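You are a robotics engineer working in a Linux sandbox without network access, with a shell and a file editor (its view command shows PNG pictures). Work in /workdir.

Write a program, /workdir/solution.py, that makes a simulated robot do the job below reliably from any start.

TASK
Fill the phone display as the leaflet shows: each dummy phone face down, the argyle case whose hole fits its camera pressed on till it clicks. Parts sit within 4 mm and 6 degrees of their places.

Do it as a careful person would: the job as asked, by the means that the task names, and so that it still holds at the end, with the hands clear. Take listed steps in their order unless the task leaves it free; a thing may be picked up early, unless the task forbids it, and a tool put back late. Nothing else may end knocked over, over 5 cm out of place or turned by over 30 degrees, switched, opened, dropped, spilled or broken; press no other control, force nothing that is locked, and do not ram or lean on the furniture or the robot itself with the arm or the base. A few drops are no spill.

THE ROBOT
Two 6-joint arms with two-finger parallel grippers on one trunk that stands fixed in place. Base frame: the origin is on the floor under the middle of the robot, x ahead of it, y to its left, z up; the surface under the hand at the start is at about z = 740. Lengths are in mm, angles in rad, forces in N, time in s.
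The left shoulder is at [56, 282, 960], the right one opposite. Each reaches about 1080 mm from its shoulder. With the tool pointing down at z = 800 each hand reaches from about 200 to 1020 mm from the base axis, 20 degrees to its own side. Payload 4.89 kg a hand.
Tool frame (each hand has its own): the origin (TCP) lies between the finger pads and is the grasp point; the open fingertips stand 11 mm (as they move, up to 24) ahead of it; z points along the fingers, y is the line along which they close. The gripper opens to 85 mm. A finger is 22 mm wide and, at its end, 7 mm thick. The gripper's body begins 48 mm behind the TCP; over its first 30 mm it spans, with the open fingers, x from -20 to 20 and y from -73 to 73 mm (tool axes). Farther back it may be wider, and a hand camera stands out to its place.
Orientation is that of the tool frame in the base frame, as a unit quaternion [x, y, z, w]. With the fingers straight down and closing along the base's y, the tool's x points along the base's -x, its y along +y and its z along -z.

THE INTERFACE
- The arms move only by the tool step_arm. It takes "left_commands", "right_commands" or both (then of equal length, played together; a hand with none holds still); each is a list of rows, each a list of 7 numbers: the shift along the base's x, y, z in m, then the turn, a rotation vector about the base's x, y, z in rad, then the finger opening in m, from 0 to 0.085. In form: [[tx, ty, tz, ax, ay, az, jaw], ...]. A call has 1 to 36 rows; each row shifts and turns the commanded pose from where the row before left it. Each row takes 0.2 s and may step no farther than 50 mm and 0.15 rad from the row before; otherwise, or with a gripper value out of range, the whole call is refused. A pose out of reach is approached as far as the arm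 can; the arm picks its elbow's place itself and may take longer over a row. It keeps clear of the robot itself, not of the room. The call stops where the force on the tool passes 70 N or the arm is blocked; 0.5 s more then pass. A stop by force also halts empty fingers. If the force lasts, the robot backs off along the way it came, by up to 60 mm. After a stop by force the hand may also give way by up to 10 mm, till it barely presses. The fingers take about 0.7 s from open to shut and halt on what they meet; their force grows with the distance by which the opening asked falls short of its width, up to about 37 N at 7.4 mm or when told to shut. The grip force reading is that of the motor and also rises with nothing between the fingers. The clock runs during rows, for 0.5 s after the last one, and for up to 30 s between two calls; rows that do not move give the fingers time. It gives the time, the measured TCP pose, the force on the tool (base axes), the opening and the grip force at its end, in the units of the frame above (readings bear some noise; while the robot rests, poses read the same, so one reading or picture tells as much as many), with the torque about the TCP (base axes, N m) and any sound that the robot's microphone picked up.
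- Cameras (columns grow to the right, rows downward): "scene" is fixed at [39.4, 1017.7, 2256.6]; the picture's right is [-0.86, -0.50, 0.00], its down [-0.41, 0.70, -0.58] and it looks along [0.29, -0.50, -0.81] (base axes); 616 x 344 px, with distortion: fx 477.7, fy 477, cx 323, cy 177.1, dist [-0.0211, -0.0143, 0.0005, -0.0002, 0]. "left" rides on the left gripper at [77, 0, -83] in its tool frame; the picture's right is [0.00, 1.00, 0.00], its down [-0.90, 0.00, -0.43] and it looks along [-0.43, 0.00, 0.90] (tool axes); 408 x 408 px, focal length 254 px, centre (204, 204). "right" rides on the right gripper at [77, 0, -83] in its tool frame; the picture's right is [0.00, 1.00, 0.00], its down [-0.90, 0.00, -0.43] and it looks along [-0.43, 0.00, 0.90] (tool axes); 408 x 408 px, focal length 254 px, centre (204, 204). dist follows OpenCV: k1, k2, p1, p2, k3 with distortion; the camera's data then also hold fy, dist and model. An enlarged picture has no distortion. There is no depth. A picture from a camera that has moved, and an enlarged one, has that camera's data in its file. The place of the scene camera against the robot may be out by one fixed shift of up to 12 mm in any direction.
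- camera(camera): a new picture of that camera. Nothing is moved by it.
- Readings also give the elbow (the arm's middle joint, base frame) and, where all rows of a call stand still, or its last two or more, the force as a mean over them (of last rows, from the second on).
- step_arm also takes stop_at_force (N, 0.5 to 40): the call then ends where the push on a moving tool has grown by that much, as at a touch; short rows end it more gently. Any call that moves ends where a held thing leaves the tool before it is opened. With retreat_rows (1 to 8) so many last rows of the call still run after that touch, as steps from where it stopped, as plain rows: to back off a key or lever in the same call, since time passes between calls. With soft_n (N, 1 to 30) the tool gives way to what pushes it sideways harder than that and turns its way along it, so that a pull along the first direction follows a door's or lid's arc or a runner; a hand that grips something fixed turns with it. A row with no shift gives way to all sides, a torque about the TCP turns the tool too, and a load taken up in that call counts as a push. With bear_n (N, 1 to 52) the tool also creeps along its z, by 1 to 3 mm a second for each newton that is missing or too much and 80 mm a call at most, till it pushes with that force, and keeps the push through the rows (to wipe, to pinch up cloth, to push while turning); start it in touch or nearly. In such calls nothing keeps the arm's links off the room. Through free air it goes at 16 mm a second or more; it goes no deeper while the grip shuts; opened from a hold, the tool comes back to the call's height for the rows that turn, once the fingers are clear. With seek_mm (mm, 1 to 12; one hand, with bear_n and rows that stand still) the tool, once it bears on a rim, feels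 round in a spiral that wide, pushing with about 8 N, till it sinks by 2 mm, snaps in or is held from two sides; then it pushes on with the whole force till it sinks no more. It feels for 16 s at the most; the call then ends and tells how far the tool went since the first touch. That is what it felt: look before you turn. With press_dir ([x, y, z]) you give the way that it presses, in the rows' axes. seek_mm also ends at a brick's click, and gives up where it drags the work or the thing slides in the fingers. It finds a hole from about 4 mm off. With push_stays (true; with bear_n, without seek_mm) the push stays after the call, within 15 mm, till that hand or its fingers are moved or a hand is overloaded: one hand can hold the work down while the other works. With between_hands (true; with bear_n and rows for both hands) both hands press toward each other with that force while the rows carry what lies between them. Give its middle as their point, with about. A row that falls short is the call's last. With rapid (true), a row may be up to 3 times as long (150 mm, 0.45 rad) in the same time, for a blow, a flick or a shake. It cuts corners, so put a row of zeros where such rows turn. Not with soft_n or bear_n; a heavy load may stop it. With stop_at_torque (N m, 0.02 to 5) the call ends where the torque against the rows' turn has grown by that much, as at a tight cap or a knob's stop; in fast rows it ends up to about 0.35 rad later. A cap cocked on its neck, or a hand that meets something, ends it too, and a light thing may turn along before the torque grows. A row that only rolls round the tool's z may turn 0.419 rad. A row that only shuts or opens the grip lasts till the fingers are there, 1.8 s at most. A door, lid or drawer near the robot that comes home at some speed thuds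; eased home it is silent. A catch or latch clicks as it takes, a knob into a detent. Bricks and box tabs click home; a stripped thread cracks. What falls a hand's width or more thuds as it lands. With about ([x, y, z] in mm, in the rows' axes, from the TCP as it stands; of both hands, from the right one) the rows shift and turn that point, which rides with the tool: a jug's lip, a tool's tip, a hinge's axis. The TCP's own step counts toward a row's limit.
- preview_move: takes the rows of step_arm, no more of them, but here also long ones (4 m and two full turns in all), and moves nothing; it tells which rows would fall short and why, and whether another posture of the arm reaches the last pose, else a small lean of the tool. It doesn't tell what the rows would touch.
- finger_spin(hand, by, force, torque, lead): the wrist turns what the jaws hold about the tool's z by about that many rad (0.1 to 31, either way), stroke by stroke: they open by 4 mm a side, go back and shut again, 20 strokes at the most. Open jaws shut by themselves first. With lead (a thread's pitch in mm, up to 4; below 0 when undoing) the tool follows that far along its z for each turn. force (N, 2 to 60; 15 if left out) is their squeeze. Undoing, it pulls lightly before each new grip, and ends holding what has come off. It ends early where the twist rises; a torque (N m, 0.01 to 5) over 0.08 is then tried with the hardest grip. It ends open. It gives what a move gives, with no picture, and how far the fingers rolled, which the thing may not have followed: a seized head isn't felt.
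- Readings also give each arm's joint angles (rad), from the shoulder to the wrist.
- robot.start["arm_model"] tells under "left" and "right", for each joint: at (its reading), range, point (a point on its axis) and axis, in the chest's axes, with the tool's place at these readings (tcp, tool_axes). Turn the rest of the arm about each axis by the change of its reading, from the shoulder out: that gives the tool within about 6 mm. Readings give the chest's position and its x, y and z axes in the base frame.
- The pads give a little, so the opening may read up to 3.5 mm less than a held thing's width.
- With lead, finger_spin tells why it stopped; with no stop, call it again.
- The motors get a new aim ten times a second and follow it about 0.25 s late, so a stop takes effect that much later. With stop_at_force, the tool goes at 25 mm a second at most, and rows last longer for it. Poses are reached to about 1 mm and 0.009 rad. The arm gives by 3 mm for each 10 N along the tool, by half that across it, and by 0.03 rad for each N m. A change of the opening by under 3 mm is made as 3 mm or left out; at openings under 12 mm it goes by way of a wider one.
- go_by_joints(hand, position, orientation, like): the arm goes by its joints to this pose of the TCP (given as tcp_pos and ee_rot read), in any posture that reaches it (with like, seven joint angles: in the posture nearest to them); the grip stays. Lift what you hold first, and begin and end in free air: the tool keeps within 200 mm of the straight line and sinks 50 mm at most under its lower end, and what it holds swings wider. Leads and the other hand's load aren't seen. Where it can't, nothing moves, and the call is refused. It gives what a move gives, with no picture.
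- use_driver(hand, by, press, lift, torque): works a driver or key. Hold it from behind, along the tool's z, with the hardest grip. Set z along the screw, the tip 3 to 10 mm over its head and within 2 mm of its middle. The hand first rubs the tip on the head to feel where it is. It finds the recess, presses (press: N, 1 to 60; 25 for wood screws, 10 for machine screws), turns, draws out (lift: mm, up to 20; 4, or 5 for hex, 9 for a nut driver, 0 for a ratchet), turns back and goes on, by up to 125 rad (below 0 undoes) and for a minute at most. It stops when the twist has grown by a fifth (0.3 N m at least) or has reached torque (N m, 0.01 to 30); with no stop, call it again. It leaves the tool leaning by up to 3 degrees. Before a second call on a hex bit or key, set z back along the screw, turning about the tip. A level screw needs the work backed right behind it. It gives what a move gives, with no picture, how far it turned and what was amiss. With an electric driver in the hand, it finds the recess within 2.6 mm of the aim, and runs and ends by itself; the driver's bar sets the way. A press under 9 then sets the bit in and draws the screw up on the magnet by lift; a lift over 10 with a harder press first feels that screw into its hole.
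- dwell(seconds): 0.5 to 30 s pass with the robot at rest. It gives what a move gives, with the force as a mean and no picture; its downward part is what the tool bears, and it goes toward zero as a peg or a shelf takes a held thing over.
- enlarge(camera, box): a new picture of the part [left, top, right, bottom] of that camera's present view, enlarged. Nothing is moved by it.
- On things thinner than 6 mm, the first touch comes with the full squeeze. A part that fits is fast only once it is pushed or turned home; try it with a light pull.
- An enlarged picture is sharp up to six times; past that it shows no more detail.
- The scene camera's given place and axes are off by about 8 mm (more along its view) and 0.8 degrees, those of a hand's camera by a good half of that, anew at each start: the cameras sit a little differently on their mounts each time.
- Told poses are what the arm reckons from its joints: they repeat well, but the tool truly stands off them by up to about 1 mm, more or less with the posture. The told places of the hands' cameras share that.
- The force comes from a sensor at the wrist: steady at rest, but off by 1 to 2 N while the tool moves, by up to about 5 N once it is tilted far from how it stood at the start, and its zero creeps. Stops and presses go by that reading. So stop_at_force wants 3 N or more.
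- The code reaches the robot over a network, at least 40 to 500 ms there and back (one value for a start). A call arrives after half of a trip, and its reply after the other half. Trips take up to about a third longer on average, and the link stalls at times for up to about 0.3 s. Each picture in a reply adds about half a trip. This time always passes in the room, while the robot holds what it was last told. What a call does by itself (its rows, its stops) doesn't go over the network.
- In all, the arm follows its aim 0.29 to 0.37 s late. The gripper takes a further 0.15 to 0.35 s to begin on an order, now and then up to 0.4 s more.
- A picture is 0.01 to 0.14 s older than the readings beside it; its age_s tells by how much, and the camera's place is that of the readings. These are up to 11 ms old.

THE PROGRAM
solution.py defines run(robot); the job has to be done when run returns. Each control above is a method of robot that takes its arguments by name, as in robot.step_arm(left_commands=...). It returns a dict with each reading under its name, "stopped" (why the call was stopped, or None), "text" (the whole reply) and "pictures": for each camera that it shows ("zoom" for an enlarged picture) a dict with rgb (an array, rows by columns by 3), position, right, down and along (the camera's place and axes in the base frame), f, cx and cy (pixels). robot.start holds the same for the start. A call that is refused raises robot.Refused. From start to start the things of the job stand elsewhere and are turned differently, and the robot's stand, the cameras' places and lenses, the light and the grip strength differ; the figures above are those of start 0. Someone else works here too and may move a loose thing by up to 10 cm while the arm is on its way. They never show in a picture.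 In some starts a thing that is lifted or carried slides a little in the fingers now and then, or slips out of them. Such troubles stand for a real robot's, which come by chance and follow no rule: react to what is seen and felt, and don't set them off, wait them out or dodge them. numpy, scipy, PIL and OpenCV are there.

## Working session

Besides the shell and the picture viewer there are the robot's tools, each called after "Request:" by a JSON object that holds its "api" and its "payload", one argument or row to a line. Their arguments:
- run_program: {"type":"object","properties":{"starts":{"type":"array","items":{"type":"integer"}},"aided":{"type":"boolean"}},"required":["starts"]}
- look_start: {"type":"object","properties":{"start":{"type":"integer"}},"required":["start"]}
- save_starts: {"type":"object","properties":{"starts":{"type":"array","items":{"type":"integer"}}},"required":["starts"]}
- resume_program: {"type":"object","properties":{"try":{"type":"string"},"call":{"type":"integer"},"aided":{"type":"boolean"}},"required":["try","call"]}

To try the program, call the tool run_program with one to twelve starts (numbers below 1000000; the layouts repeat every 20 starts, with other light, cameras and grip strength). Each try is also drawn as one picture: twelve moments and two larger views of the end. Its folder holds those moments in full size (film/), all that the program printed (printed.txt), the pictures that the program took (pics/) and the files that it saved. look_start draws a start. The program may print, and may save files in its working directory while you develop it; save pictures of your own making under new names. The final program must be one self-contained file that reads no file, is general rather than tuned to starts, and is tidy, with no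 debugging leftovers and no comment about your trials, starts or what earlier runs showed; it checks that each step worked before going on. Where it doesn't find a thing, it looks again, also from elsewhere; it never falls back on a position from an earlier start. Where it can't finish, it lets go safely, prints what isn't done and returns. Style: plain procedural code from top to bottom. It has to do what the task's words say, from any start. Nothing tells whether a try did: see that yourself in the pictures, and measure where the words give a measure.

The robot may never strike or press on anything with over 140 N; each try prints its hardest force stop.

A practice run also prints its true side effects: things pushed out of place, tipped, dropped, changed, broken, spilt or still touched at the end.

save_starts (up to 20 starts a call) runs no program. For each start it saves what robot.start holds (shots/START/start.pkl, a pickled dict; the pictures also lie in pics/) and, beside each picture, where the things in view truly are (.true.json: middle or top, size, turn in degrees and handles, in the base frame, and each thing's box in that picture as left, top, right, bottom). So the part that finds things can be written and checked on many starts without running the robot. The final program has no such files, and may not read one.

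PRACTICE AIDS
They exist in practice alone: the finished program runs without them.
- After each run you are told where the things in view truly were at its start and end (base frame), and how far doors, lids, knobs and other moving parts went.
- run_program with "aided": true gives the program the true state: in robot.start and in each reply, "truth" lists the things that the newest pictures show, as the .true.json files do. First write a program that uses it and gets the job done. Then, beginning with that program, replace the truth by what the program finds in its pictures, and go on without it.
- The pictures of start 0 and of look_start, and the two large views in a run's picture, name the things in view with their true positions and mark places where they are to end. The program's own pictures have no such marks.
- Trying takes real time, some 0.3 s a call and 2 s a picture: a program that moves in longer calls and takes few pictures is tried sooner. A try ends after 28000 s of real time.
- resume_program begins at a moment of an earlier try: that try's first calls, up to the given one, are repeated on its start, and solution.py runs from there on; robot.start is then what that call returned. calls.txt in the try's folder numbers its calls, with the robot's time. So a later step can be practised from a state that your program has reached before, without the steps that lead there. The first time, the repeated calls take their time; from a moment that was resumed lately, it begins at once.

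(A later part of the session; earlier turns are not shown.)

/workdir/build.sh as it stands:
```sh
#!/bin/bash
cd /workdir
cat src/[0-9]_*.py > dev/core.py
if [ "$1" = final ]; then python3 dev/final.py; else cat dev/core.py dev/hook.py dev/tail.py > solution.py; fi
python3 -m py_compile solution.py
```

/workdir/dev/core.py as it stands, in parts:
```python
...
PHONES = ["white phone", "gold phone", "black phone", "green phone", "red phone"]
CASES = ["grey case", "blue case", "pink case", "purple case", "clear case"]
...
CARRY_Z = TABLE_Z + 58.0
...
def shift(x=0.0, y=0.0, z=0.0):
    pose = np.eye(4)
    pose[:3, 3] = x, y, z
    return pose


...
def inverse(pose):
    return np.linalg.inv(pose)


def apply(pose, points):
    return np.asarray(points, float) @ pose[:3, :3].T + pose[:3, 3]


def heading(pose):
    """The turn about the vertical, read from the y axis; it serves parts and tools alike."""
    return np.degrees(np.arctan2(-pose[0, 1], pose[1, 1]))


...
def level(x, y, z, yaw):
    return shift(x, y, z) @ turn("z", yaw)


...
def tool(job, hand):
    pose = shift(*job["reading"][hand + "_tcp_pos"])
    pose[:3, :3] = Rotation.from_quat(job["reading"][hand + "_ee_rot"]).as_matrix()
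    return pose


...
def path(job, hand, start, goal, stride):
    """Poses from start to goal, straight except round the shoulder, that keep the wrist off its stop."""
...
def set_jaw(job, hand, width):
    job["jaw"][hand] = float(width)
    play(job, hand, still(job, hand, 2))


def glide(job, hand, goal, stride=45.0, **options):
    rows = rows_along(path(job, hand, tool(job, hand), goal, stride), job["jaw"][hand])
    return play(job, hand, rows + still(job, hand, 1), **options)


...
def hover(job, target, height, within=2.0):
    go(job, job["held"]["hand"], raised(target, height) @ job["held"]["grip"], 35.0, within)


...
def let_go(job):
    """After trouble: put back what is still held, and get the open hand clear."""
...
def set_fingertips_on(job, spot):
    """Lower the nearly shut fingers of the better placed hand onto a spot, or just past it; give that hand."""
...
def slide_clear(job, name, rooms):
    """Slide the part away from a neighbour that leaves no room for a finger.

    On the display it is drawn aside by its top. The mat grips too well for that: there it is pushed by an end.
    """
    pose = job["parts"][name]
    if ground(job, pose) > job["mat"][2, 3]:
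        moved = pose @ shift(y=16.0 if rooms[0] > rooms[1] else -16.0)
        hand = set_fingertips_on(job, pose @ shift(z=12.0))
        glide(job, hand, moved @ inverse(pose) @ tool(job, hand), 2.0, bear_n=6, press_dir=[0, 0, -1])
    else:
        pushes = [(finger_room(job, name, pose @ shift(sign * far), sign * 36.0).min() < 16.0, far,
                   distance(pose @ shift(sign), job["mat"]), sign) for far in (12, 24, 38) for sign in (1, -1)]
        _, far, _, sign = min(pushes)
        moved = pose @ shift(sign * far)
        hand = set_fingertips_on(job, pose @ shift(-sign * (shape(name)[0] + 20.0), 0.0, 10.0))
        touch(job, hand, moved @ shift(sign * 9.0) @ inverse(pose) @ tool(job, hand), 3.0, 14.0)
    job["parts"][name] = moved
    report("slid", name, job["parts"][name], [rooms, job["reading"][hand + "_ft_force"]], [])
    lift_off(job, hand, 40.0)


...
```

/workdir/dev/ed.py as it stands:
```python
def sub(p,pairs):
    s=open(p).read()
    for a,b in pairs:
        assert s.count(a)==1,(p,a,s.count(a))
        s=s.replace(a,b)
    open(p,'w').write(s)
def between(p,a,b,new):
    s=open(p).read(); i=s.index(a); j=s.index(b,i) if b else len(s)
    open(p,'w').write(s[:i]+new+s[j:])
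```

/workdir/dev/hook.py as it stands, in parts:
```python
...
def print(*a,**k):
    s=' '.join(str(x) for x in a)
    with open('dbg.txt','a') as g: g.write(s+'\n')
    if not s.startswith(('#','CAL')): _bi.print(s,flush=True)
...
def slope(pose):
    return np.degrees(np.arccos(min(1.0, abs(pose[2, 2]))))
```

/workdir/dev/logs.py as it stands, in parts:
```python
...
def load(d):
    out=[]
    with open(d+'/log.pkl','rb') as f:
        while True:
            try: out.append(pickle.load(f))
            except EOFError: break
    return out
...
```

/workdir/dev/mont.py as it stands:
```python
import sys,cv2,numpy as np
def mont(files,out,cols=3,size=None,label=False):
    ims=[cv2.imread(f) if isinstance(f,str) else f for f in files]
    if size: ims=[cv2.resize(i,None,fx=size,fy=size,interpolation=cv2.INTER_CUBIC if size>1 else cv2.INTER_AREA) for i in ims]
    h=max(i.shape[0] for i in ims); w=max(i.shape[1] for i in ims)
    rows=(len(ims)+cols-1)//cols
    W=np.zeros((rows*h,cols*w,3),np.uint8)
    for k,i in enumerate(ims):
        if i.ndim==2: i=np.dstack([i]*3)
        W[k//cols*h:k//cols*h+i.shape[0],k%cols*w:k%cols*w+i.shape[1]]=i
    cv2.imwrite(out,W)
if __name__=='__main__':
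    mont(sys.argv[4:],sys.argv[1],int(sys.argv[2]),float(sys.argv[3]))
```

Request:
{"api": "run_program", "payload": {
  "starts": [254510,265831,276152,287473,298794,309115,320436,331757,342078,353399]
}}

```text
start 254510: the program ran to its end; ended at 828 s after 421 calls; force stops 0; side effects: none; picture: runs/035_start254510/film.png
truly, at the start (base frame, mm): white dummy phone middle [353.0, 97.0, 755.0], turned -87.0 degrees; gold dummy phone middle [319.0, 400.0, 755.0], turned 169.0 degrees; black dummy phone middle [353.0, 11.0, 755.0], turned -92.0 degrees; green dummy phone middle [353.0, 269.0, 755.0], turned -93.0 degrees; red dummy phone middle [353.0, 183.0, 755.0], turned -89.0 degrees; small grey argyle case middle [353.0, -253.0, 754.0], turned -87.0 degrees; small blue argyle case middle [377.0, -473.0, 754.0], turned 121.0 degrees; small pink argyle case middle [353.0, -81.0, 754.0], turned -92.0 degrees; small purple argyle case middle [353.0, -339.0, 754.0], turned -91.0 degrees; small clear argyle case middle [353.0, -167.0, 754.0], turned -88.0 degrees; leaflet middle [789.0, -23.0, 873.0], turned -93.0 degrees; phone display middle [523.0, -35.0, 755.0], turned -90.0 degrees; phone work mat middle [445.0, -35.0, 744.0], turned -90.0 degrees; purple t-shirt middle [768.0, -618.0, 784.0], its own corners (two of the hem, then the upper outer ends) [[862.0, -610.0, 743.0], [758.0, -637.0, 742.0], [849.0, -489.0, 752.0], [837.0, -677.0, 741.0]], the middle of its top edge [658.0, -586.0, 744.0], 12% lying open
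truly, at the end (base frame, mm): white dummy phone middle [531.0, 135.0, 764.0], turned -90.0 degrees; gold dummy phone middle [530.0, 50.0, 764.0], turned -90.0 degrees; black dummy phone middle [530.0, -35.0, 764.0], turned -90.0 degrees; green dummy phone middle [530.0, -120.0, 764.0], turned -90.0 degrees; red dummy phone middle [530.0, -205.0, 764.0], turned -90.0 degrees; small grey argyle case middle [531.0, 135.0, 764.0], turned -90.0 degrees; small blue argyle case middle [530.0, 50.0, 764.0], turned -90.0 degrees; small pink argyle case middle [530.0, -35.0, 764.0], turned -90.0 degrees; small purple argyle case middle [530.0, -120.0, 764.0], turned -90.0 degrees; small clear argyle case middle [530.0, -205.0, 764.0], turned -90.0 degrees
The display is filled.

start 265831: the program ran to its end; ended at 708 s after 411 calls; force stops 0; side effects: none; picture: runs/035_start265831/film.png
truly, at the start (base frame, mm): white dummy phone middle [403.0, 297.0, 755.0], turned -87.0 degrees; gold dummy phone middle [386.0, 644.0, 752.0], turned 8.0 degrees; black dummy phone middle [403.0, 211.0, 755.0], turned -92.0 degrees; green dummy phone middle [403.0, 469.0, 755.0], turned -93.0 degrees; red dummy phone middle [403.0, 383.0, 755.0], turned -89.0 degrees; small grey argyle case middle [403.0, -53.0, 754.0], turned -87.0 degrees; small blue argyle case middle [352.0, -269.0, 752.0], turned -105.0 degrees; small pink argyle case middle [403.0, 119.0, 754.0], turned -92.0 degrees; small purple argyle case middle [403.0, -139.0, 754.0], turned -91.0 degrees; small clear argyle case middle [403.0, 33.0, 754.0], turned -88.0 degrees; phone display middle [573.0, 165.0, 755.0], turned -90.0 degrees; phone work mat middle [495.0, 165.0, 744.0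], turned -90.0 degrees; leaflet middle [790.0, 165.0, 873.0], turned -90.0 degrees; blue polishing cloth middle [759.0, 674.0, 758.0], its own corners [[699.0, 747.0, 749.0], [737.0, 665.0, 741.0], [746.0, 619.0, 744.0], [812.0, 754.0, 741.0]], 26% lying open
truly, at the end (base frame, mm): black dummy phone middle [580.0, 165.0, 764.0], turned -90.0 degrees; green dummy phone middle [580.0, 80.0, 764.0], turned -90.0 degrees; red dummy phone middle [580.0, -5.0, 764.0], turned -89.0 degrees; small grey argyle case middle [581.0, 335.0, 764.0], turned -90.0 degrees; small blue argyle case middle [580.0, 250.0, 764.0], turned -91.0 degrees; small pink argyle case middle [580.0, 165.0, 764.0], turned -90.0 degrees; small purple argyle case middle [580.0, 80.0, 764.0], turned -90.0 degrees; small clear argyle case middle [580.0, -5.0, 764.0], turned -89.0 degrees
The display is filled.

start 276152: the program ran to its end; ended at 699 s after 430 calls; force stops 0; side effects: none; picture: runs/035_start276152/film.png
truly, at the start (base frame, mm): white dummy phone middle [353.0, 147.0, 755.0], turned -87.0 degrees; gold dummy phone middle [362.0, 427.0, 755.0], turned 173.0 degrees; black dummy phone middle [353.0, 61.0, 755.0], turned -92.0 degrees; green dummy phone middle [353.0, 319.0, 755.0], turned -93.0 degrees; red dummy phone middle [353.0, 233.0, 755.0], turned -89.0 degrees; small grey argyle case middle [352.0, -232.0, 754.0], turned -176.0 degrees; small blue argyle case middle [357.0, -447.0, 751.0], turned 84.0 degrees; small pink argyle case middle [321.0, -19.0, 754.0], turned 80.0 degrees; small purple argyle case middle [337.0, -336.0, 754.0], turned -88.0 degrees; small clear argyle case middle [353.0, -117.0, 754.0], turned -88.0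 degrees; leaflet middle [740.0, 15.0, 873.0], turned -90.0 degrees; phone display middle [523.0, 15.0, 755.0], turned -90.0 degrees; phone work mat middle [445.0, 15.0, 744.0], turned -90.0 degrees
truly, at the end (base frame, mm): white dummy phone middle [530.0, 185.0, 764.0], turned -90.0 degrees; gold dummy phone middle [530.0, 101.0, 764.0], turned -90.0 degrees; black dummy phone middle [530.0, 15.0, 764.0], turned -90.0 degrees; green dummy phone middle [530.0, -70.0, 764.0], turned -90.0 degrees; red dummy phone middle [530.0, -155.0, 764.0], turned -90.0 degrees; small grey argyle case middle [530.0, 185.0, 764.0], turned -90.0 degrees; small blue argyle case middle [530.0, 101.0, 764.0], turned -90.0 degrees; small pink argyle case middle [530.0, 15.0, 764.0], turned -90.0 degrees; small purple argyle case middle [530.0, -70.0, 764.0], turned -90.0 degrees; small clear argyle case middle [530.0, -155.0, 764.0], turned -90.0 degrees
purple case: it does not lie as it did
The display is filled.

start 287473: the program ran to its end; ended at 614 s after 422 calls; force stops 0; side effects: none; picture: runs/035_start287473/film.png
truly, at the start (base frame, mm): white dummy phone middle [303.0, 297.0, 755.0], turned -87.0 degrees; gold dummy phone middle [332.0, 610.0, 754.0], turned -3.0 degrees; black dummy phone middle [303.0, 211.0, 755.0], turned -92.0 degrees; green dummy phone middle [303.0, 469.0, 755.0], turned -93.0 degrees; red dummy phone middle [328.0, 373.0, 755.0], turned -88.0 degrees; small grey argyle case middle [303.0, -53.0, 754.0], turned -87.0 degrees; small blue argyle case middle [242.0, -284.0, 752.0], turned -87.0 degrees; small pink argyle case middle [303.0, 119.0, 754.0], turned -92.0 degrees; small purple argyle case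 middle [303.0, -139.0, 754.0], turned -91.0 degrees; small clear argyle case middle [303.0, 33.0, 754.0], turned -88.0 degrees; leaflet middle [690.0, 165.0, 873.0], turned -90.0 degrees; phone display middle [473.0, 165.0, 755.0], turned -90.0 degrees; purple t-shirt middle [718.0, -418.0, 784.0], its own corners (two of the hem, then the upper outer ends) [[812.0, -410.0, 743.0], [708.0, -437.0, 742.0], [799.0, -289.0, 752.0], [787.0, -477.0, 741.0]], the middle of its top edge [608.0, -386.0, 744.0], 12% lying open; phone work mat middle [395.0, 165.0, 744.0], turned -90.0 degrees; blue polishing cloth middle [659.0, 674.0, 758.0], its own corners [[599.0, 747.0, 749.0], [637.0, 665.0, 741.0], [646.0, 619.0, 744.0], [712.0, 754.0, 741.0]], 26% lying open
truly, at the end (base frame, mm): black dummy phone middle [480.0, 165.0, 764.0], turned -90.0 degrees; green dummy phone middle [480.0, 81.0, 764.0], turned -90.0 degrees; red dummy phone middle [480.0, -5.0, 764.0], turned -90.0 degrees; small grey argyle case middle [480.0, 336.0, 764.0], turned -90.0 degrees; small blue argyle case middle [480.0, 250.0, 764.0], turned -90.0 degrees; small pink argyle case middle [480.0, 165.0, 764.0], turned -90.0 degrees; small purple argyle case middle [480.0, 81.0, 764.0], turned -90.0 degrees; small clear argyle case middle [480.0, -5.0, 764.0], turned -90.0 degrees
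The display is filled.

start 298794: the program ran to its end; ended at 1865 s after 941 calls; force stops 0; side effects: none; picture: runs/035_start298794/film.png
truly, at the start (base frame, mm): white dummy phone middle [403.0, 147.0, 755.0], turned -87.0 degrees; gold dummy phone middle [402.0, 491.0, 752.0], turned -15.0 degrees; black dummy phone middle [403.0, 61.0, 755.0], turned -92.0 degrees; green dummy phone middle [403.0, 319.0, 755.0], turned -93.0 degrees; red dummy phone middle [403.0, 233.0, 755.0], turned -89.0 degrees; small grey argyle case middle [403.0, -203.0, 754.0], turned -87.0 degrees; small blue argyle case middle [431.0, -405.0, 754.0], turned 28.0 degrees; small pink argyle case middle [403.0, -31.0, 754.0], turned -92.0 degrees; small purple argyle case middle [403.0, -289.0, 754.0], turned -91.0 degrees; small clear argyle case middle [403.0, -117.0, 754.0], turned -88.0 degrees; purple t-shirt middle [818.0, -568.0, 784.0], its own corners (two of the hem, then the upper outer ends) [[912.0, -560.0, 743.0], [808.0, -587.0, 742.0], [899.0, -439.0, 752.0], [887.0, -627.0, 741.0]], the middle of its top edge [708.0, -536.0, 744.0], 12% lying open; leaflet middle [790.0, 15.0, 873.0], turned -90.0 degrees; phone display middle [573.0, 15.0, 755.0], turned -90.0 degrees; blue polishing cloth middle [759.0, 524.0, 758.0], its own corners [[699.0, 597.0, 749.0], [737.0, 515.0, 741.0], [746.0, 469.0, 744.0], [812.0, 604.0, 741.0]], 26% lying open; phone work mat middle [495.0, 15.0, 744.0], turned -90.0 degrees
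truly, at the end (base frame, mm): white dummy phone middle [580.0, 188.0, 764.0], turned -90.0 degrees; gold dummy phone middle [580.0, 103.0, 764.0], turned -90.0 degrees; black dummy phone middle [580.0, 17.0, 764.0], turned -89.0 degrees; green dummy phone middle [580.0, -68.0, 764.0], turned -90.0 degrees; red dummy phone middle [580.0, -153.0, 764.0], turned -90.0 degrees; small grey argyle case middle [580.0, 188.0, 764.0], turned -90.0 degrees; small blue argyle case middle [580.0, 103.0, 764.0], turned -90.0 degrees; small pink argyle case middle [580.0, 17.0, 764.0], turned -90.0 degrees; small purple argyle case middle [580.0, -68.0, 764.0], turned -90.0 degrees; small clear argyle case middle [580.0, -153.0, 764.0], turned -90.0 degrees
white phone: the left arm was stopped: stopped in row 9 (left hand): the held thing left the tool; the commanded pose is now the measured one
blue case: the right arm was stopped: stopped in row 19 (right hand): the held thing left the tool; the commanded pose is now the measured one
blue case: no arm got it to the display
blue case: no arm got it to the display
blue case: no arm got it to the display
blue case: no arm got it to the display
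The display is filled.

start 309115: the program ran to its end; ended at 639 s after 439 calls; force stops 0; side effects: none; picture: runs/035_start309115/film.png
truly, at the start (base frame, mm): white dummy phone middle [453.0, 297.0, 755.0], turned -87.0 degrees; gold dummy phone middle [513.0, 622.0, 753.0], turned 136.0 degrees; black dummy phone middle [453.0, 211.0, 755.0], turned -92.0 degrees; green dummy phone middle [453.0, 469.0, 755.0], turned -93.0 degrees; red dummy phone middle [468.0, 388.0, 755.0], turned -97.0 degrees; small grey argyle case middle [453.0, -53.0, 754.0], turned -87.0 degrees; small blue argyle case middle [432.0, -256.0, 754.0], turned -34.0 degrees; small pink argyle case middle [453.0, 119.0, 754.0], turned -92.0 degrees; small purple argyle case middle [453.0, -139.0, 754.0], turned -91.0 degrees; small clear argyle case middle [453.0, 33.0, 754.0], turned -88.0 degrees; phone display middle [623.0, 165.0, 755.0], turned -90.0 degrees; phone work mat middle [545.0, 165.0, 744.0], turned -90.0 degrees; blue polishing cloth middle [809.0, 674.0, 758.0], its own corners [[749.0, 747.0, 749.0], [787.0, 665.0, 741.0], [796.0, 619.0, 744.0], [862.0, 754.0, 741.0]], 26% lying open; leaflet middle [881.0, 178.0, 873.0], turned -89.0 degrees
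truly, at the end (base frame, mm): black dummy phone middle [630.0, 165.0, 764.0], turned -90.0 degrees; green dummy phone middle [630.0, 81.0, 764.0], turned -90.0 degrees; red dummy phone middle [630.0, -5.0, 764.0], turned -90.0 degrees; small grey argyle case middle [630.0, 335.0, 764.0], turned -90.0 degrees; small blue argyle case middle [630.0, 250.0, 764.0], turned -90.0 degrees; small pink argyle case middle [630.0, 165.0, 764.0], turned -90.0 degrees; small purple argyle case middle [630.0, 81.0, 764.0], turned -90.0 degrees; small clear argyle case middle [630.0, -5.0, 764.0], turned -90.0 degrees
The display is filled.

start 320436: the program ran to its end; ended at 736 s after 427 calls; force stops 0; side effects: none; picture: runs/035_start320436/film.png
truly, at the start (base frame, mm): white dummy phone middle [603.0, 247.0, 755.0], turned -87.0 degrees; gold dummy phone middle [571.0, 560.0, 754.0], turned -10.0 degrees; black dummy phone middle [603.0, 161.0, 755.0], turned -92.0 degrees; green dummy phone middle [603.0, 419.0, 755.0], turned -93.0 degrees; red dummy phone middle [569.0, 337.0, 755.0], turned -76.0 degrees; small grey argyle case middle [603.0, -103.0, 754.0], turned -87.0 degrees; small blue argyle case middle [580.0, -318.0, 754.0], turned 12.0 degrees; small pink argyle case middle [603.0, 69.0, 754.0], turned -92.0 degrees; small purple argyle case middle [603.0, -189.0, 754.0], turned -91.0 degrees; small clear argyle case middle [603.0, -17.0, 754.0], turned -88.0 degrees; phone work mat middle [695.0, 115.0, 744.0], turned -90.0 degrees; phone display middle [773.0, 115.0, 755.0], turned -90.0 degrees
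truly, at the end (base frame, mm): black dummy phone middle [780.0, 114.0, 764.0], turned -90.0 degrees; green dummy phone middle [780.0, 30.0, 764.0], turned -90.0 degrees; red dummy phone middle [780.0, -54.0, 764.0], turned -90.0 degrees; small grey argyle case middle [780.0, 284.0, 764.0], turned -90.0 degrees; small blue argyle case middle [781.0, 200.0, 764.0], turned -91.0 degrees; small pink argyle case middle [780.0, 114.0, 764.0], turned -90.0 degrees; small purple argyle case middle [780.0, 30.0, 764.0], turned -90.0 degrees; small clear argyle case middle [780.0, -54.0, 764.0], turned -90.0 degrees
black phone: it does not lie as it did
The display is filled.

start 331757: the program ran to its end; ended at 894 s after 462 calls; force stops 0; side effects: none; picture: runs/035_start331757/film.png
truly, at the start (base frame, mm): white dummy phone middle [703.0, 247.0, 755.0], turned -87.0 degrees; gold dummy phone middle [686.0, 534.0, 755.0], turned 162.0 degrees; black dummy phone middle [703.0, 161.0, 755.0], turned -92.0 degrees; green dummy phone middle [703.0, 419.0, 755.0], turned -93.0 degrees; red dummy phone middle [703.0, 333.0, 755.0], turned -89.0 degrees; small grey argyle case middle [703.0, -103.0, 754.0], turned -87.0 degrees; small blue argyle case middle [655.0, -353.0, 752.0], turned -13.0 degrees; small pink argyle case middle [703.0, 69.0, 754.0], turned -92.0 degrees; small purple argyle case middle [714.0, -200.0, 754.0], turned -75.0 degrees; small clear argyle case middle [703.0, -17.0, 754.0], turned -88.0 degrees; phone work mat middle [795.0, 115.0, 744.0], turned -90.0 degrees; phone display middle [873.0, 115.0, 755.0], turned -90.0 degrees
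truly, at the end (base frame, mm): gold dummy phone middle [880.0, 200.0, 764.0], turned -90.0 degrees; black dummy phone middle [880.0, 115.0, 764.0], turned -90.0 degrees; green dummy phone middle [880.0, 30.0, 764.0], turned -90.0 degrees; red dummy phone middle [880.0, -54.0, 764.0], turned -90.0 degrees; small grey argyle case middle [881.0, 285.0, 764.0], turned -90.0 degrees; small blue argyle case middle [880.0, 200.0, 764.0], turned -90.0 degrees; small pink argyle case middle [880.0, 115.0, 764.0], turned -90.0 degrees; small purple argyle case middle [880.0, 30.0, 764.0], turned -90.0 degrees; small clear argyle case middle [880.0, -54.0, 764.0], turned -90.0 degrees
white phone: it does not lie as it did
The display is filled.

start 342078: the program ran to its end; ended at 632 s after 413 calls; force stops 0; side effects: none; picture: runs/035_start342078/film.png
truly, at the start (base frame, mm): white dummy phone middle [303.0, 247.0, 755.0], turned -87.0 degrees; gold dummy phone middle [339.0, 561.0, 754.0], turned 105.0 degrees; black dummy phone middle [303.0, 161.0, 755.0], turned -92.0 degrees; green dummy phone middle [303.0, 419.0, 755.0], turned -93.0 degrees; red dummy phone middle [303.0, 333.0, 755.0], turned -89.0 degrees; small blue argyle case middle [300.0, -315.0, 754.0], turned 81.0 degrees; small pink argyle case middle [303.0, 69.0, 754.0], turned -92.0 degrees; small purple argyle case middle [303.0, -189.0, 754.0], turned -91.0 degrees; small clear argyle case middle [303.0, -17.0, 754.0], turned -88.0 degrees; leaflet middle [690.0, 115.0, 873.0], turned -90.0 degrees; blue polishing cloth middle [658.0, 624.0, 758.0], its own corners [[599.0, 697.0, 749.0], [637.0, 615.0, 741.0], [646.0, 569.0, 744.0], [712.0, 704.0, 741.0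]], 26% lying open; phone display middle [473.0, 115.0, 755.0], turned -90.0 degrees; phone work mat middle [395.0, 115.0, 744.0], turned -90.0 degrees
truly, at the end (base frame, mm): black dummy phone middle [480.0, 115.0, 764.0], turned -90.0 degrees; green dummy phone middle [480.0, 31.0, 764.0], turned -90.0 degrees; red dummy phone middle [480.0, -55.0, 764.0], turned -90.0 degrees; small grey argyle case middle [480.0, 285.0, 764.0], turned -90.0 degrees; small blue argyle case middle [480.0, 200.0, 764.0], turned -90.0 degrees; small pink argyle case middle [480.0, 115.0, 764.0], turned -90.0 degrees; small purple argyle case middle [480.0, 31.0, 764.0], turned -90.0 degrees; small clear argyle case middle [480.0, -55.0, 764.0], turned -90.0 degrees
The display is filled.

start 353399: the program ran to its end; ended at 707 s after 416 calls; force stops 0; side effects: none; picture: runs/035_start353399/film.png
truly, at the start (base frame, mm): white dummy phone middle [603.0, 247.0, 755.0], turned -87.0 degrees; gold dummy phone middle [594.0, 619.0, 747.0], turned -54.0 degrees; black dummy phone middle [603.0, 161.0, 755.0], turned -92.0 degrees; green dummy phone middle [603.0, 419.0, 755.0], turned -93.0 degrees; red dummy phone middle [603.0, 333.0, 755.0], turned -89.0 degrees; small grey argyle case middle [603.0, -103.0, 754.0], turned -87.0 degrees; small blue argyle case middle [569.0, -316.0, 754.0], turned -6.0 degrees; small pink argyle case middle [603.0, 69.0, 754.0], turned -92.0 degrees; small purple argyle case middle [692.0, -254.0, 754.0], turned -66.0 degrees; small clear argyle case middle [603.0, -17.0, 754.0], turned -88.0 degrees; phone work mat middle [695.0, 115.0, 744.0], turned -90.0 degrees; phone display middle [773.0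, 115.0, 755.0], turned -90.0 degrees
truly, at the end (base frame, mm): black dummy phone middle [780.0, 115.0, 764.0], turned -90.0 degrees; green dummy phone middle [780.0, 30.0, 764.0], turned -90.0 degrees; red dummy phone middle [781.0, -55.0, 764.0], turned -90.0 degrees; small grey argyle case middle [780.0, 284.0, 764.0], turned -90.0 degrees; small blue argyle case middle [780.0, 200.0, 764.0], turned -90.0 degrees; small pink argyle case middle [780.0, 115.0, 764.0], turned -90.0 degrees; small purple argyle case middle [780.0, 30.0, 764.0], turned -90.0 degrees; small clear argyle case middle [781.0, -55.0, 764.0], turned -90.0 degrees
The display is filled.
```

```bash
cd /workdir && python - <<'E'
import json,glob,numpy as np,sys,cv2
sys.path.insert(0,'dev')
from mont import mont
F=[]
for f in sorted(glob.glob('/workdir/runs/035_start298794/pics/*.json'),key=lambda f:int(f.split('/')[-1].split('_')[0])):
    j=json.load(open(f)); n=int(f.split('/')[-1].split('_')[0])
    if n>300 and 'scene' not in f: F.append((n,f[:-4]+'png',np.round(j['position']),np.round(j['along'],2)))
S=[x for x in F if x[2][2]>940 and 50<x[2][1]<135 and x[2][0]>520 and x[3][2]<-.95]
print(len(F),[(x[0]) for x in S])
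I=[]
for n,p,_,_ in S[:24]:
    im=cv2.imread(p)[:260,60:350].copy(); cv2.putText(im,str(n),(2,14),0,.5,(0,0,255),2); I.append(im)
mont(I,'/tmp/m.png',5)
E
```

```text
174 [323, 343, 365, 371, 374, 406, 437, 469, 500, 530, 560, 592, 622, 652, 684, 715, 744, 775, 807]
```

View /tmp/m.png

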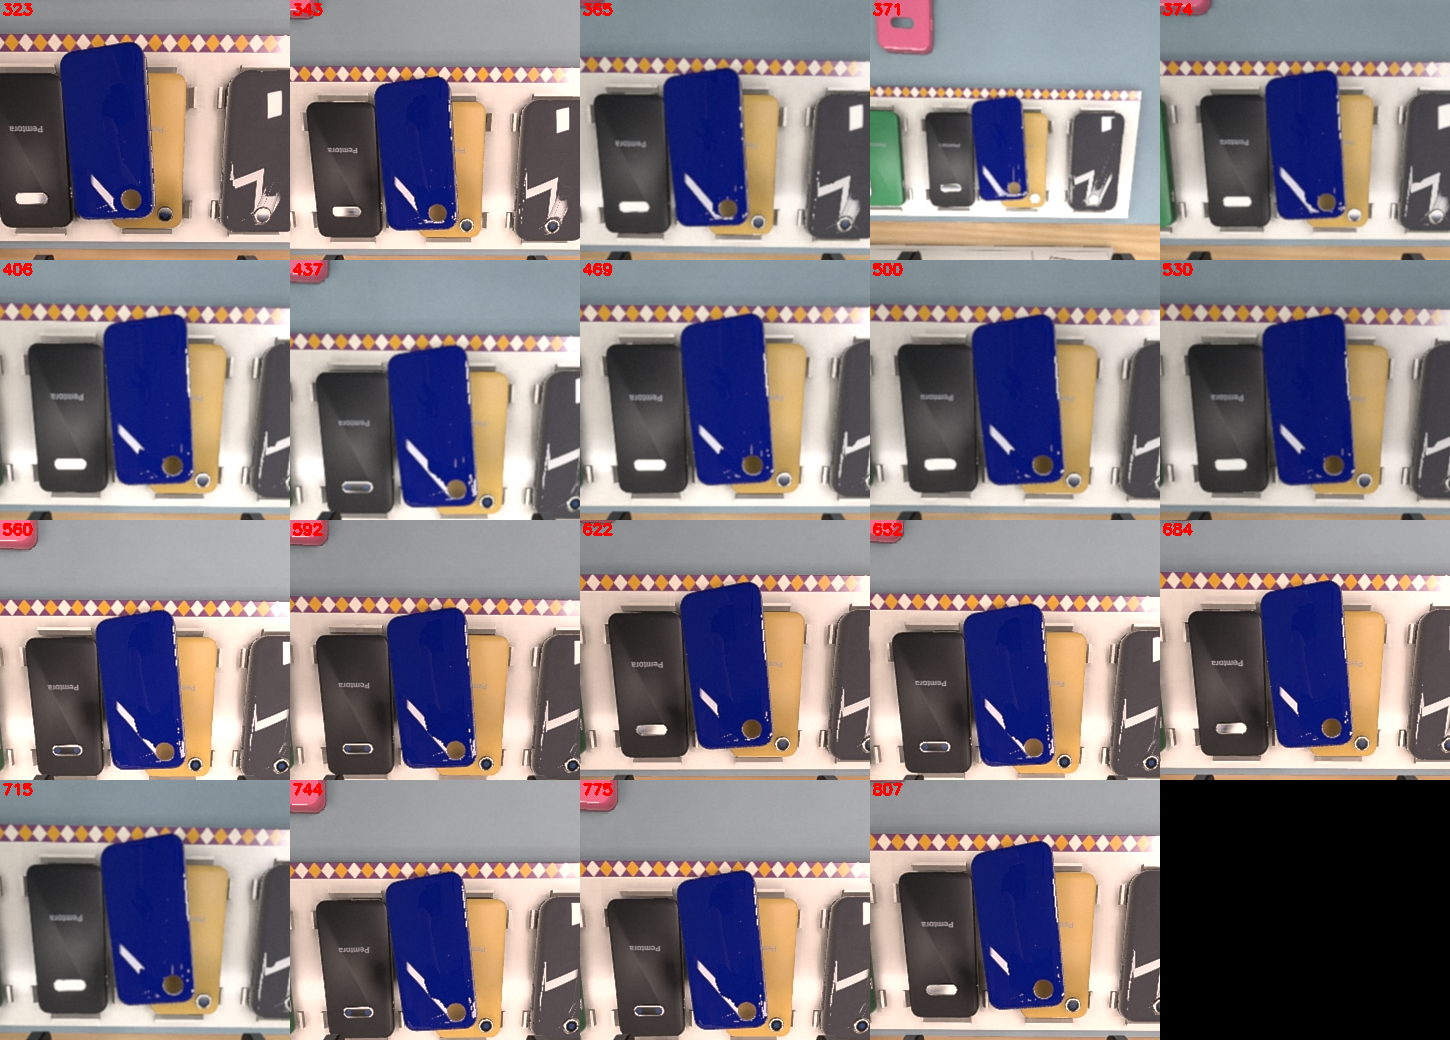

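```bash
cd /workdir && python - <<'E'
import json,glob,numpy as np,sys,cv2
sys.path.insert(0,'dev')
from mont import mont
F=[]
for f in sorted(glob.glob('/workdir/runs/035_start298794/pics/*.json'),key=lambda f:int(f.split('/')[-1].split('_')[0])):
    j=json.load(open(f)); n=int(f.split('/')[-1].split('_')[0])
    if 805<n<880 and 'scene' not in f: F.append((n,f[:-4]+'png',np.round(j['position']),np.round(j['along'],2),np.round(j['right'],2)))
for x in F: print(x[0],x[1][-9:],*x[2:])
I=[]
for n,p,*_ in F[:12]:
    im=cv2.imread(p); cv2.putText(im,str(n),(2,14),0,.5,(0,0,255),2); I.append(im)
mont(I,'/tmp/m.png',4,.9)
E
```

```text
807 right.png [568.  74. 959.] [ 0.2  -0.   -0.98] [ 0.  1. -0.]
809 right.png [566. 144. 966.] [ 0.2   0.   -0.98] [0. 1. 0.]
811 right.png [566.   6. 966.] [ 0.2  -0.   -0.98] [ 0.  1. -0.]
815 right.png [521.  50. 910.] [ 0.46  0.25 -0.85] [-0.13  0.97  0.22]
822 right.png [522.  51. 901.] [ 0.46  0.25 -0.85] [-0.13  0.97  0.21]
831 right.png [558. 100. 928.] [ 0.21  0.   -0.98] [0. 1. 0.]
835 right.png [ 568. -286.  951.] [ 0.21  0.01 -0.98] [-0.  1.  0.]
837 right.png [ 566. -215.  949.] [ 0.21 -0.   -0.98] [-0.  1. -0.]
839 right.png [ 567. -356.  949.] [ 0.21  0.   -0.98] [0. 1. 0.]
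843 right.png [ 474. -286.  898.] [ 0.43 -0.   -0.9 ] [-0.  1. -0.]
850 right.png [ 474. -286.  904.] [ 0.43 -0.   -0.9 ] [-0.    1.   -0.01]
852 right.png [484. 104. 904.] [ 0.44  0.   -0.9 ] [0.   1.   0.01]
854 right.png [478. 105. 880.] [ 0.5  -0.01 -0.87] [ 0.    1.   -0.01]
862 right.png [559. 101. 928.] [ 0.21  0.   -0.98] [0. 1. 0.]
873 right.png [557.  18. 928.] [ 0.21 -0.   -0.98] [ 0.  1. -0.]
877 right.png [403. -30. 952.] [ 0.21 -0.   -0.98] [-0.01  1.   -0.  ]
```

View /tmp/m.png

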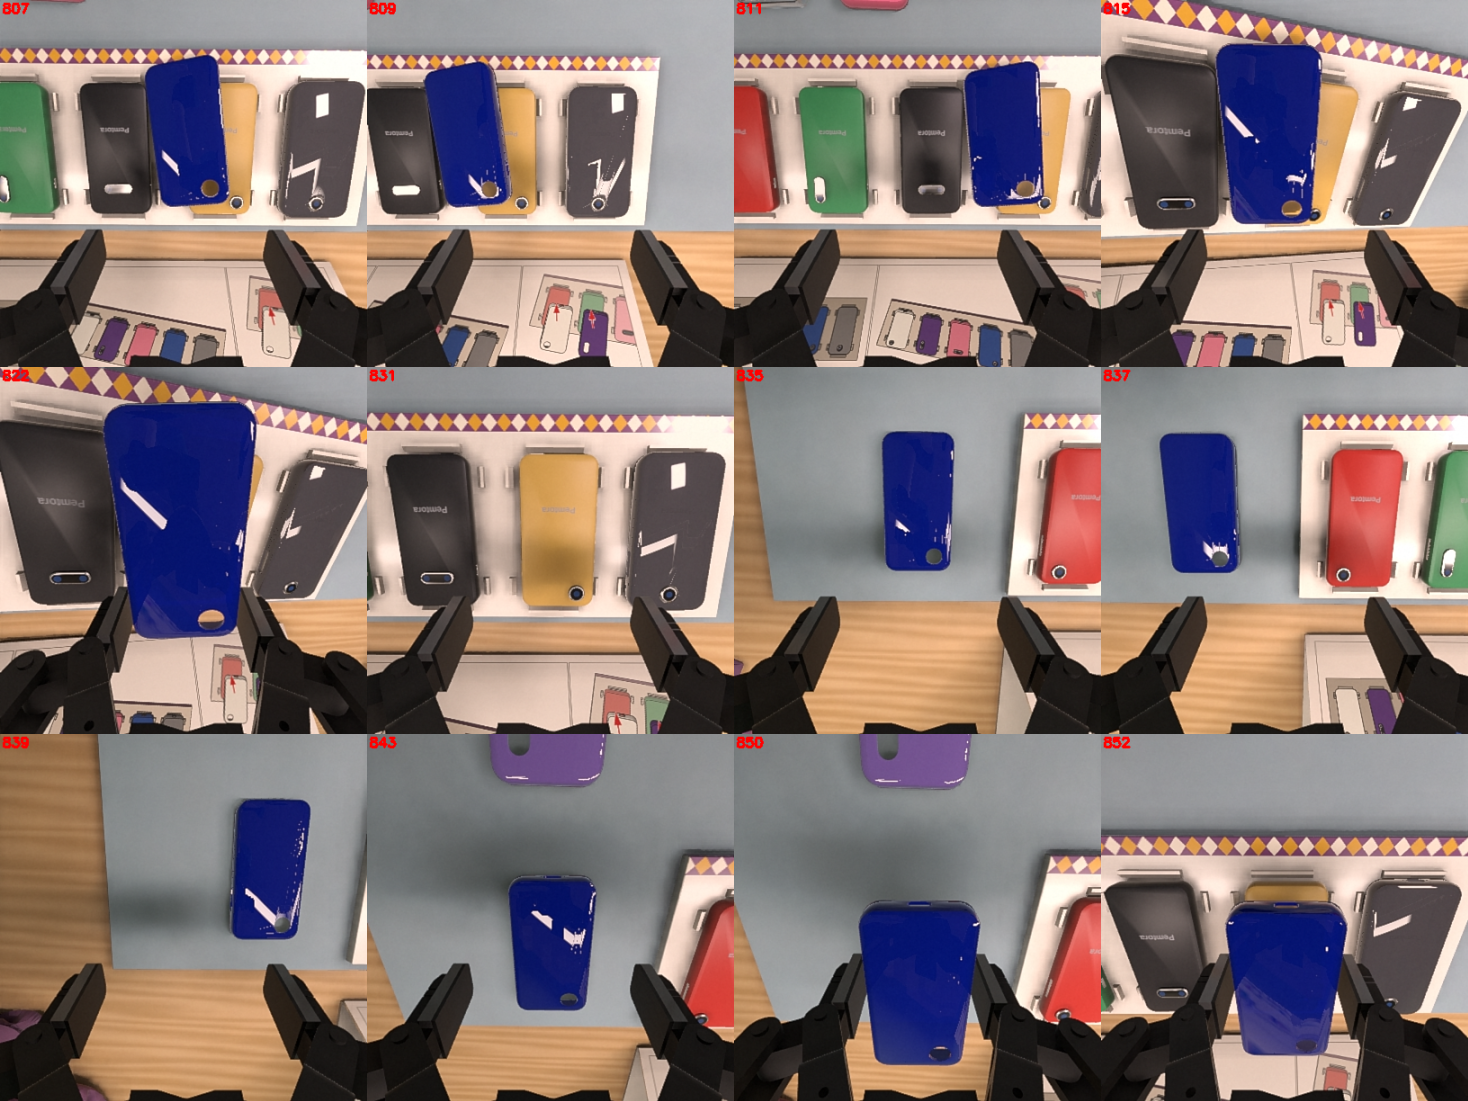

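```bash
cd /workdir && python - <<'E'
import sys; sys.path.insert(0,'dev')
from ed import sub
sub('src/7_handling.py',[
('''    On the display it is drawn aside by its top. The mat grips too well for that: there it is pushed by an end.
''','''    On the display it is drawn aside by its top; level fingertips on its free side first tip it out of any gap.
    The mat grips too well for that: there it is pushed by an end.
'''),
('''        moved = pose @ shift(y=16.0 if rooms[0] > rooms[1] else -16.0)
        hand = set_fingertips_on(job, pose @ shift(z=12.0))
        glide(job, hand, moved @ inverse(pose) @ tool(job, hand), 2.0, bear_n=6, press_dir=[0, 0, -1])
''','''        side = 1.0 if rooms[0] > rooms[1] else -1.0
        spot = level(*apply(pose, [0.0, 9.0 * side, 12.0]), heading(pose))
        draw = spot @ shift(y=16.0 * side) @ inverse(spot)
        moved = draw @ pose
        hand = set_fingertips_on(job, spot)
        glide(job, hand, draw @ tool(job, hand), 2.0, bear_n=6, press_dir=[0, 0, -1])
''')])
E
cat > dev/inject_drops.py <<'E'


# ======== practice drops over the display ========
class _Dropped(Exception): pass
_DROP=[]
_pip=put_in_pocket
def put_in_pocket(job,seat):
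    if not _DROP: return _pip(job,seat)
    x,y,yaw=_DROP.pop(); hand=job['held']['hand']
    hover(job,job['display']@seat@level(x,y,0,yaw),CARRY_Z-job['display'][2,3])
    print(f"DROP {job['held']['name']} {x:.0f} {y:.0f} {yaw:.0f} t={job['reading']['time']}")
    set_jaw(job,hand,72.0); raise _Dropped()
_slide=slide_clear
def slide_clear(job,name,rooms):
    print('slide',name,rooms,round(slope(job['parts'][name]))); _slide(job,name,rooms)
_persist=persist
_SEEN=set()
def persist(job,step,name):
    if name not in _SEEN and step in(seat_phone,fit_case):
        _SEEN.add(name)
        rng=np.random.default_rng(int(abs(job['robot'].start['left_tcp_pos'][0])*10)+(PHONES+CASES).index(name))
        for _ in range(N_CASE if name in CASES else N_PHONE*(name!='white phone')):
            side=1 if name in PHONES else rng.choice([-1,1])
            _DROP[:]=[(rng.uniform(-30,8),side*rng.uniform(12,42),rng.normal(0,5))]
            try: _persist(job,step,name); print('GAVE UP' if _DROP else '')
            except _Dropped: let_go(job)
        _DROP.clear()
    return _persist(job,step,name)
E
./build.sh && (cat dev/core.py dev/hook.py; echo; echo "N_CASE,N_PHONE=2,1"; cat dev/inject_drops.py dev/tail.py) > solution.py && python -m py_compile solution.py
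```

```text
(no output)
```

Request:
{"api": "run_program", "payload": {
  "starts": [14,11],
  "aided": true
}}

```text
start 14: the program ran to its end; ended at 2949 s after 1717 calls; force stops 0; side effects: none; picture: runs/036_start14/film.png
truly, at the start (base frame, mm): white dummy phone middle [403.0, 147.0, 755.0], turned -87.0 degrees; gold dummy phone middle [402.0, 491.0, 752.0], turned -15.0 degrees; black dummy phone middle [403.0, 61.0, 755.0], turned -92.0 degrees; green dummy phone middle [403.0, 319.0, 755.0], turned -93.0 degrees; red dummy phone middle [403.0, 233.0, 755.0], turned -89.0 degrees; small grey argyle case middle [403.0, -203.0, 754.0], turned -87.0 degrees; small blue argyle case middle [431.0, -405.0, 754.0], turned 28.0 degrees; small pink argyle case middle [403.0, -31.0, 754.0], turned -92.0 degrees; small purple argyle case middle [403.0, -289.0, 754.0], turned -91.0 degrees; small clear argyle case middle [403.0, -117.0, 754.0], turned -88.0 degrees; leaflet middle [790.0, 15.0, 873.0], turned -90.0 degrees; phone display middle [573.0, 15.0, 755.0], turned -90.0 degrees; phone work mat middle [495.0, 15.0, 744.0], turned -90.0 degrees; blue polishing cloth middle [758.0, 524.0, 758.0], its own corners [[699.0, 597.0, 749.0], [737.0, 515.0, 741.0], [746.0, 469.0, 744.0], [812.0, 604.0, 741.0]], 26% lying open; purple t-shirt middle [819.0, -567.0, 784.0], its own corners (two of the hem, then the upper outer ends) [[912.0, -559.0, 743.0], [808.0, -586.0, 742.0], [899.0, -439.0, 752.0], [887.0, -627.0, 741.0]], the middle of its top edge [708.0, -535.0, 744.0], 12% lying open
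truly, at the end (base frame, mm): white dummy phone middle [581.0, 185.0, 764.0], turned -90.0 degrees; gold dummy phone middle [580.0, 99.0, 764.0], turned -90.0 degrees; black dummy phone middle [581.0, 15.0, 764.0], turned -90.0 degrees; green dummy phone middle [582.0, -73.0, 764.0], turned -90.0 degrees; red dummy phone middle [581.0, -155.0, 764.0], turned -90.0 degrees; small grey argyle case middle [581.0, 185.0, 764.0], turned -90.0 degrees; small blue argyle case middle [580.0, 99.0, 764.0], turned -90.0 degrees; small pink argyle case middle [581.0, 15.0, 764.0], turned -90.0 degrees; small purple argyle case middle [581.0, -54.0, 769.0], turned -87.0 degrees; small clear argyle case middle [581.0, -155.0, 764.0], turned -90.0 degrees
white phone: it does not lie as it did
DROP gold phone -17 39 -2 t=185.5
DROP black phone -23 22 1 t=251.6
slide black phone [ 9. 26.] 3
DROP green phone -16 26 -4 t=349.5
slide green phone [ 5. 26.] 0
DROP red phone -14 33 19 t=449.6
DROP grey case -8 19 1 t=534.8
DROP grey case -30 20 -8 t=620.0
DROP blue case -6 20 -4 t=757.6
slide blue case [ 5. 26.] 8
DROP blue case -19 19 2 t=864.8
slide blue case [ 7. 26.] 13
DROP pink case -22 41 2 t=1017.1
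DROP pink case 5 -22 3 t=1090.4
slide pink case [26.  6.] 14
pink case: a finger met something on the way down
pink case: a finger met something on the way down
DROP purple case -18 -34 1 t=1391.3
slide purple case [26.  2.] 12
DROP purple case 5 20 0 t=1508.2
slide purple case [ 7. 26.] 14
slide purple case [ 9. 26.] 13
slide purple case [ 3. 26.] 13
slide purple case [ 3. 26.] 13
purple case: no arm got it to the display
purple case: a finger met something on the way down
purple case: a finger met something on the way down
purple case: a finger met something on the way down
purple case: a finger met something on the way down
purple case: a finger met something on the way down
purple case: a finger met something on the way down
purple case: a finger met something on the way down
DROP clear case 1 -29 1 t=2146.5
slide clear case [26.  2.] 2
DROP clear case -14 19 9 t=2264.4
clear case: a finger met something on the way down
purple case: a finger met something on the way down
slide purple case [10. 26.] 13
slide purple case [ 2. 26.] 14
slide purple case [ 2. 26.] 14
purple case: a finger met something on the way down
purple case: a finger met something on the way down
purple case: a finger met something on the way down
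purple case: a finger met something on the way down
purple case: a finger met something on the way down
purple case: a finger met something on the way down
purple case: a finger met something on the way down
Not done: purple case
CPU 493.5

start 11: the program ran to its end; ended at 4794 s after 2472 calls; force stops 0; side effects: none; picture: runs/036_start11/film.png
truly, at the start (base frame, mm): white dummy phone middle [403.0, 297.0, 755.0], turned -87.0 degrees; gold dummy phone middle [386.0, 644.0, 752.0], turned 8.0 degrees; black dummy phone middle [403.0, 211.0, 755.0], turned -92.0 degrees; green dummy phone middle [403.0, 469.0, 755.0], turned -93.0 degrees; red dummy phone middle [403.0, 383.0, 755.0], turned -89.0 degrees; small grey argyle case middle [403.0, -53.0, 754.0], turned -87.0 degrees; small blue argyle case middle [352.0, -269.0, 752.0], turned -105.0 degrees; small pink argyle case middle [403.0, 119.0, 754.0], turned -92.0 degrees; small purple argyle case middle [403.0, -139.0, 754.0], turned -91.0 degrees; small clear argyle case middle [403.0, 33.0, 754.0], turned -88.0 degrees; phone display middle [573.0, 165.0, 755.0], turned -90.0 degrees; phone work mat middle [495.0, 165.0, 744.0], turned -90.0 degrees; leaflet middle [790.0, 165.0, 873.0], turned -90.0 degrees; blue polishing cloth middle [759.0, 674.0, 758.0], its own corners [[699.0, 747.0, 749.0], [737.0, 665.0, 741.0], [746.0, 619.0, 744.0], [812.0, 754.0, 741.0]], 26% lying open
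truly, at the end (base frame, mm): white dummy phone middle [581.0, 334.0, 764.0], turned -90.0 degrees; gold dummy phone middle [581.0, 249.0, 764.0], turned -90.0 degrees; black dummy phone middle [581.0, 164.0, 764.0], turned -90.0 degrees; green dummy phone middle [582.0, 78.0, 764.0], turned -90.0 degrees; red dummy phone middle [582.0, -6.0, 764.0], turned -90.0 degrees; small grey argyle case middle [581.0, 334.0, 764.0], turned -90.0 degrees; small blue argyle case middle [581.0, 249.0, 764.0], turned -90.0 degrees; small pink argyle case middle [581.0, 164.0, 764.0], turned -90.0 degrees; small purple argyle case middle [581.0, 98.0, 769.0], turned -89.0 degrees; small clear argyle case middle [582.0, -6.0, 764.0], turned -90.0 degrees
it does not lie as it did
slide blue case [26. 10.] 13
DROP blue case -13 -23 3 t=1191.3
slide blue case [26.  3.] 13
DROP pink case 7 -21 6 t=1357.9
DROP pink case 1 -41 2 t=1433.5
DROP purple case 6 -21 0 t=1575.6
DROP purple case -5 20 5 t=1653.1
slide purple case [ 7. 26.] 12
slide purple case [ 8. 26.] 8
purple case: a finger met something on the way down
purple case: a finger met something on the way down
purple case: a finger met something on the way down
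purple case: a finger met something on the way down
purple case: a finger met something on the way down
purple case: a finger met something on the way down
purple case: a finger met something on the way down
purple case: a finger met something on the way down
DROP clear case 0 28 -1 t=2247.5
slide clear case [2. 2.] 0
slide clear case [ 2. 26.] 10
slide clear case [2. 2.] 0
slide clear case [ 2. 26.] 10
clear case: no arm got it to the display
slide clear case [ 2. 26.] 11
slide clear case [ 2. 26.] 10
slide clear case [ 4. 26.] 7
slide clear case [26.  6.] 18
clear case: no arm got it to the display
slide clear case [ 2. 26.] 12
slide clear case [2. 2.] 0
slide clear case [2. 2.] 3
slide clear case [ 2. 26.] 1
clear case: no arm got it to the display
slide red phone [ 2. 26.] 0
slide red phone [ 2. 26.] 0
slide red phone [ 2. 26.] 0
red phone: the red phone was not found
red phone: the red phone was not found
red phone: the red phone was not found
red phone: the red phone was not found
red phone: the red phone was not found
red phone: the red phone was not found
red phone: the red phone was not found
red phone: the red phone was not found
clear case: its phone had to be seated again
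slide clear case [ 6. 26.] 11
slide clear case [ 5. 26.] 9
clear case: a finger met something on the way down
clear case: a finger met something on the way down
clear case: a finger met something on the way down
slide clear case [ 9. 26.] 6
DROP red phone -2 -25 -4 t=4127.5
clear case: its phone had to be seated again
slide purple case [ 7. 26.] 13
slide purple case [ 9. 26.] 12
purple case: a finger met something on the way down
purple case: a finger met something on the way down
purple case: a finger met something on the way down
purple case: a finger met something on the way down
purple case: a finger met something on the way down
purple case: a finger met something on the way down
purple case: a finger met something on the way down
purple case: a finger met something on the way down
Not done: purple case
CPU 846.7
```

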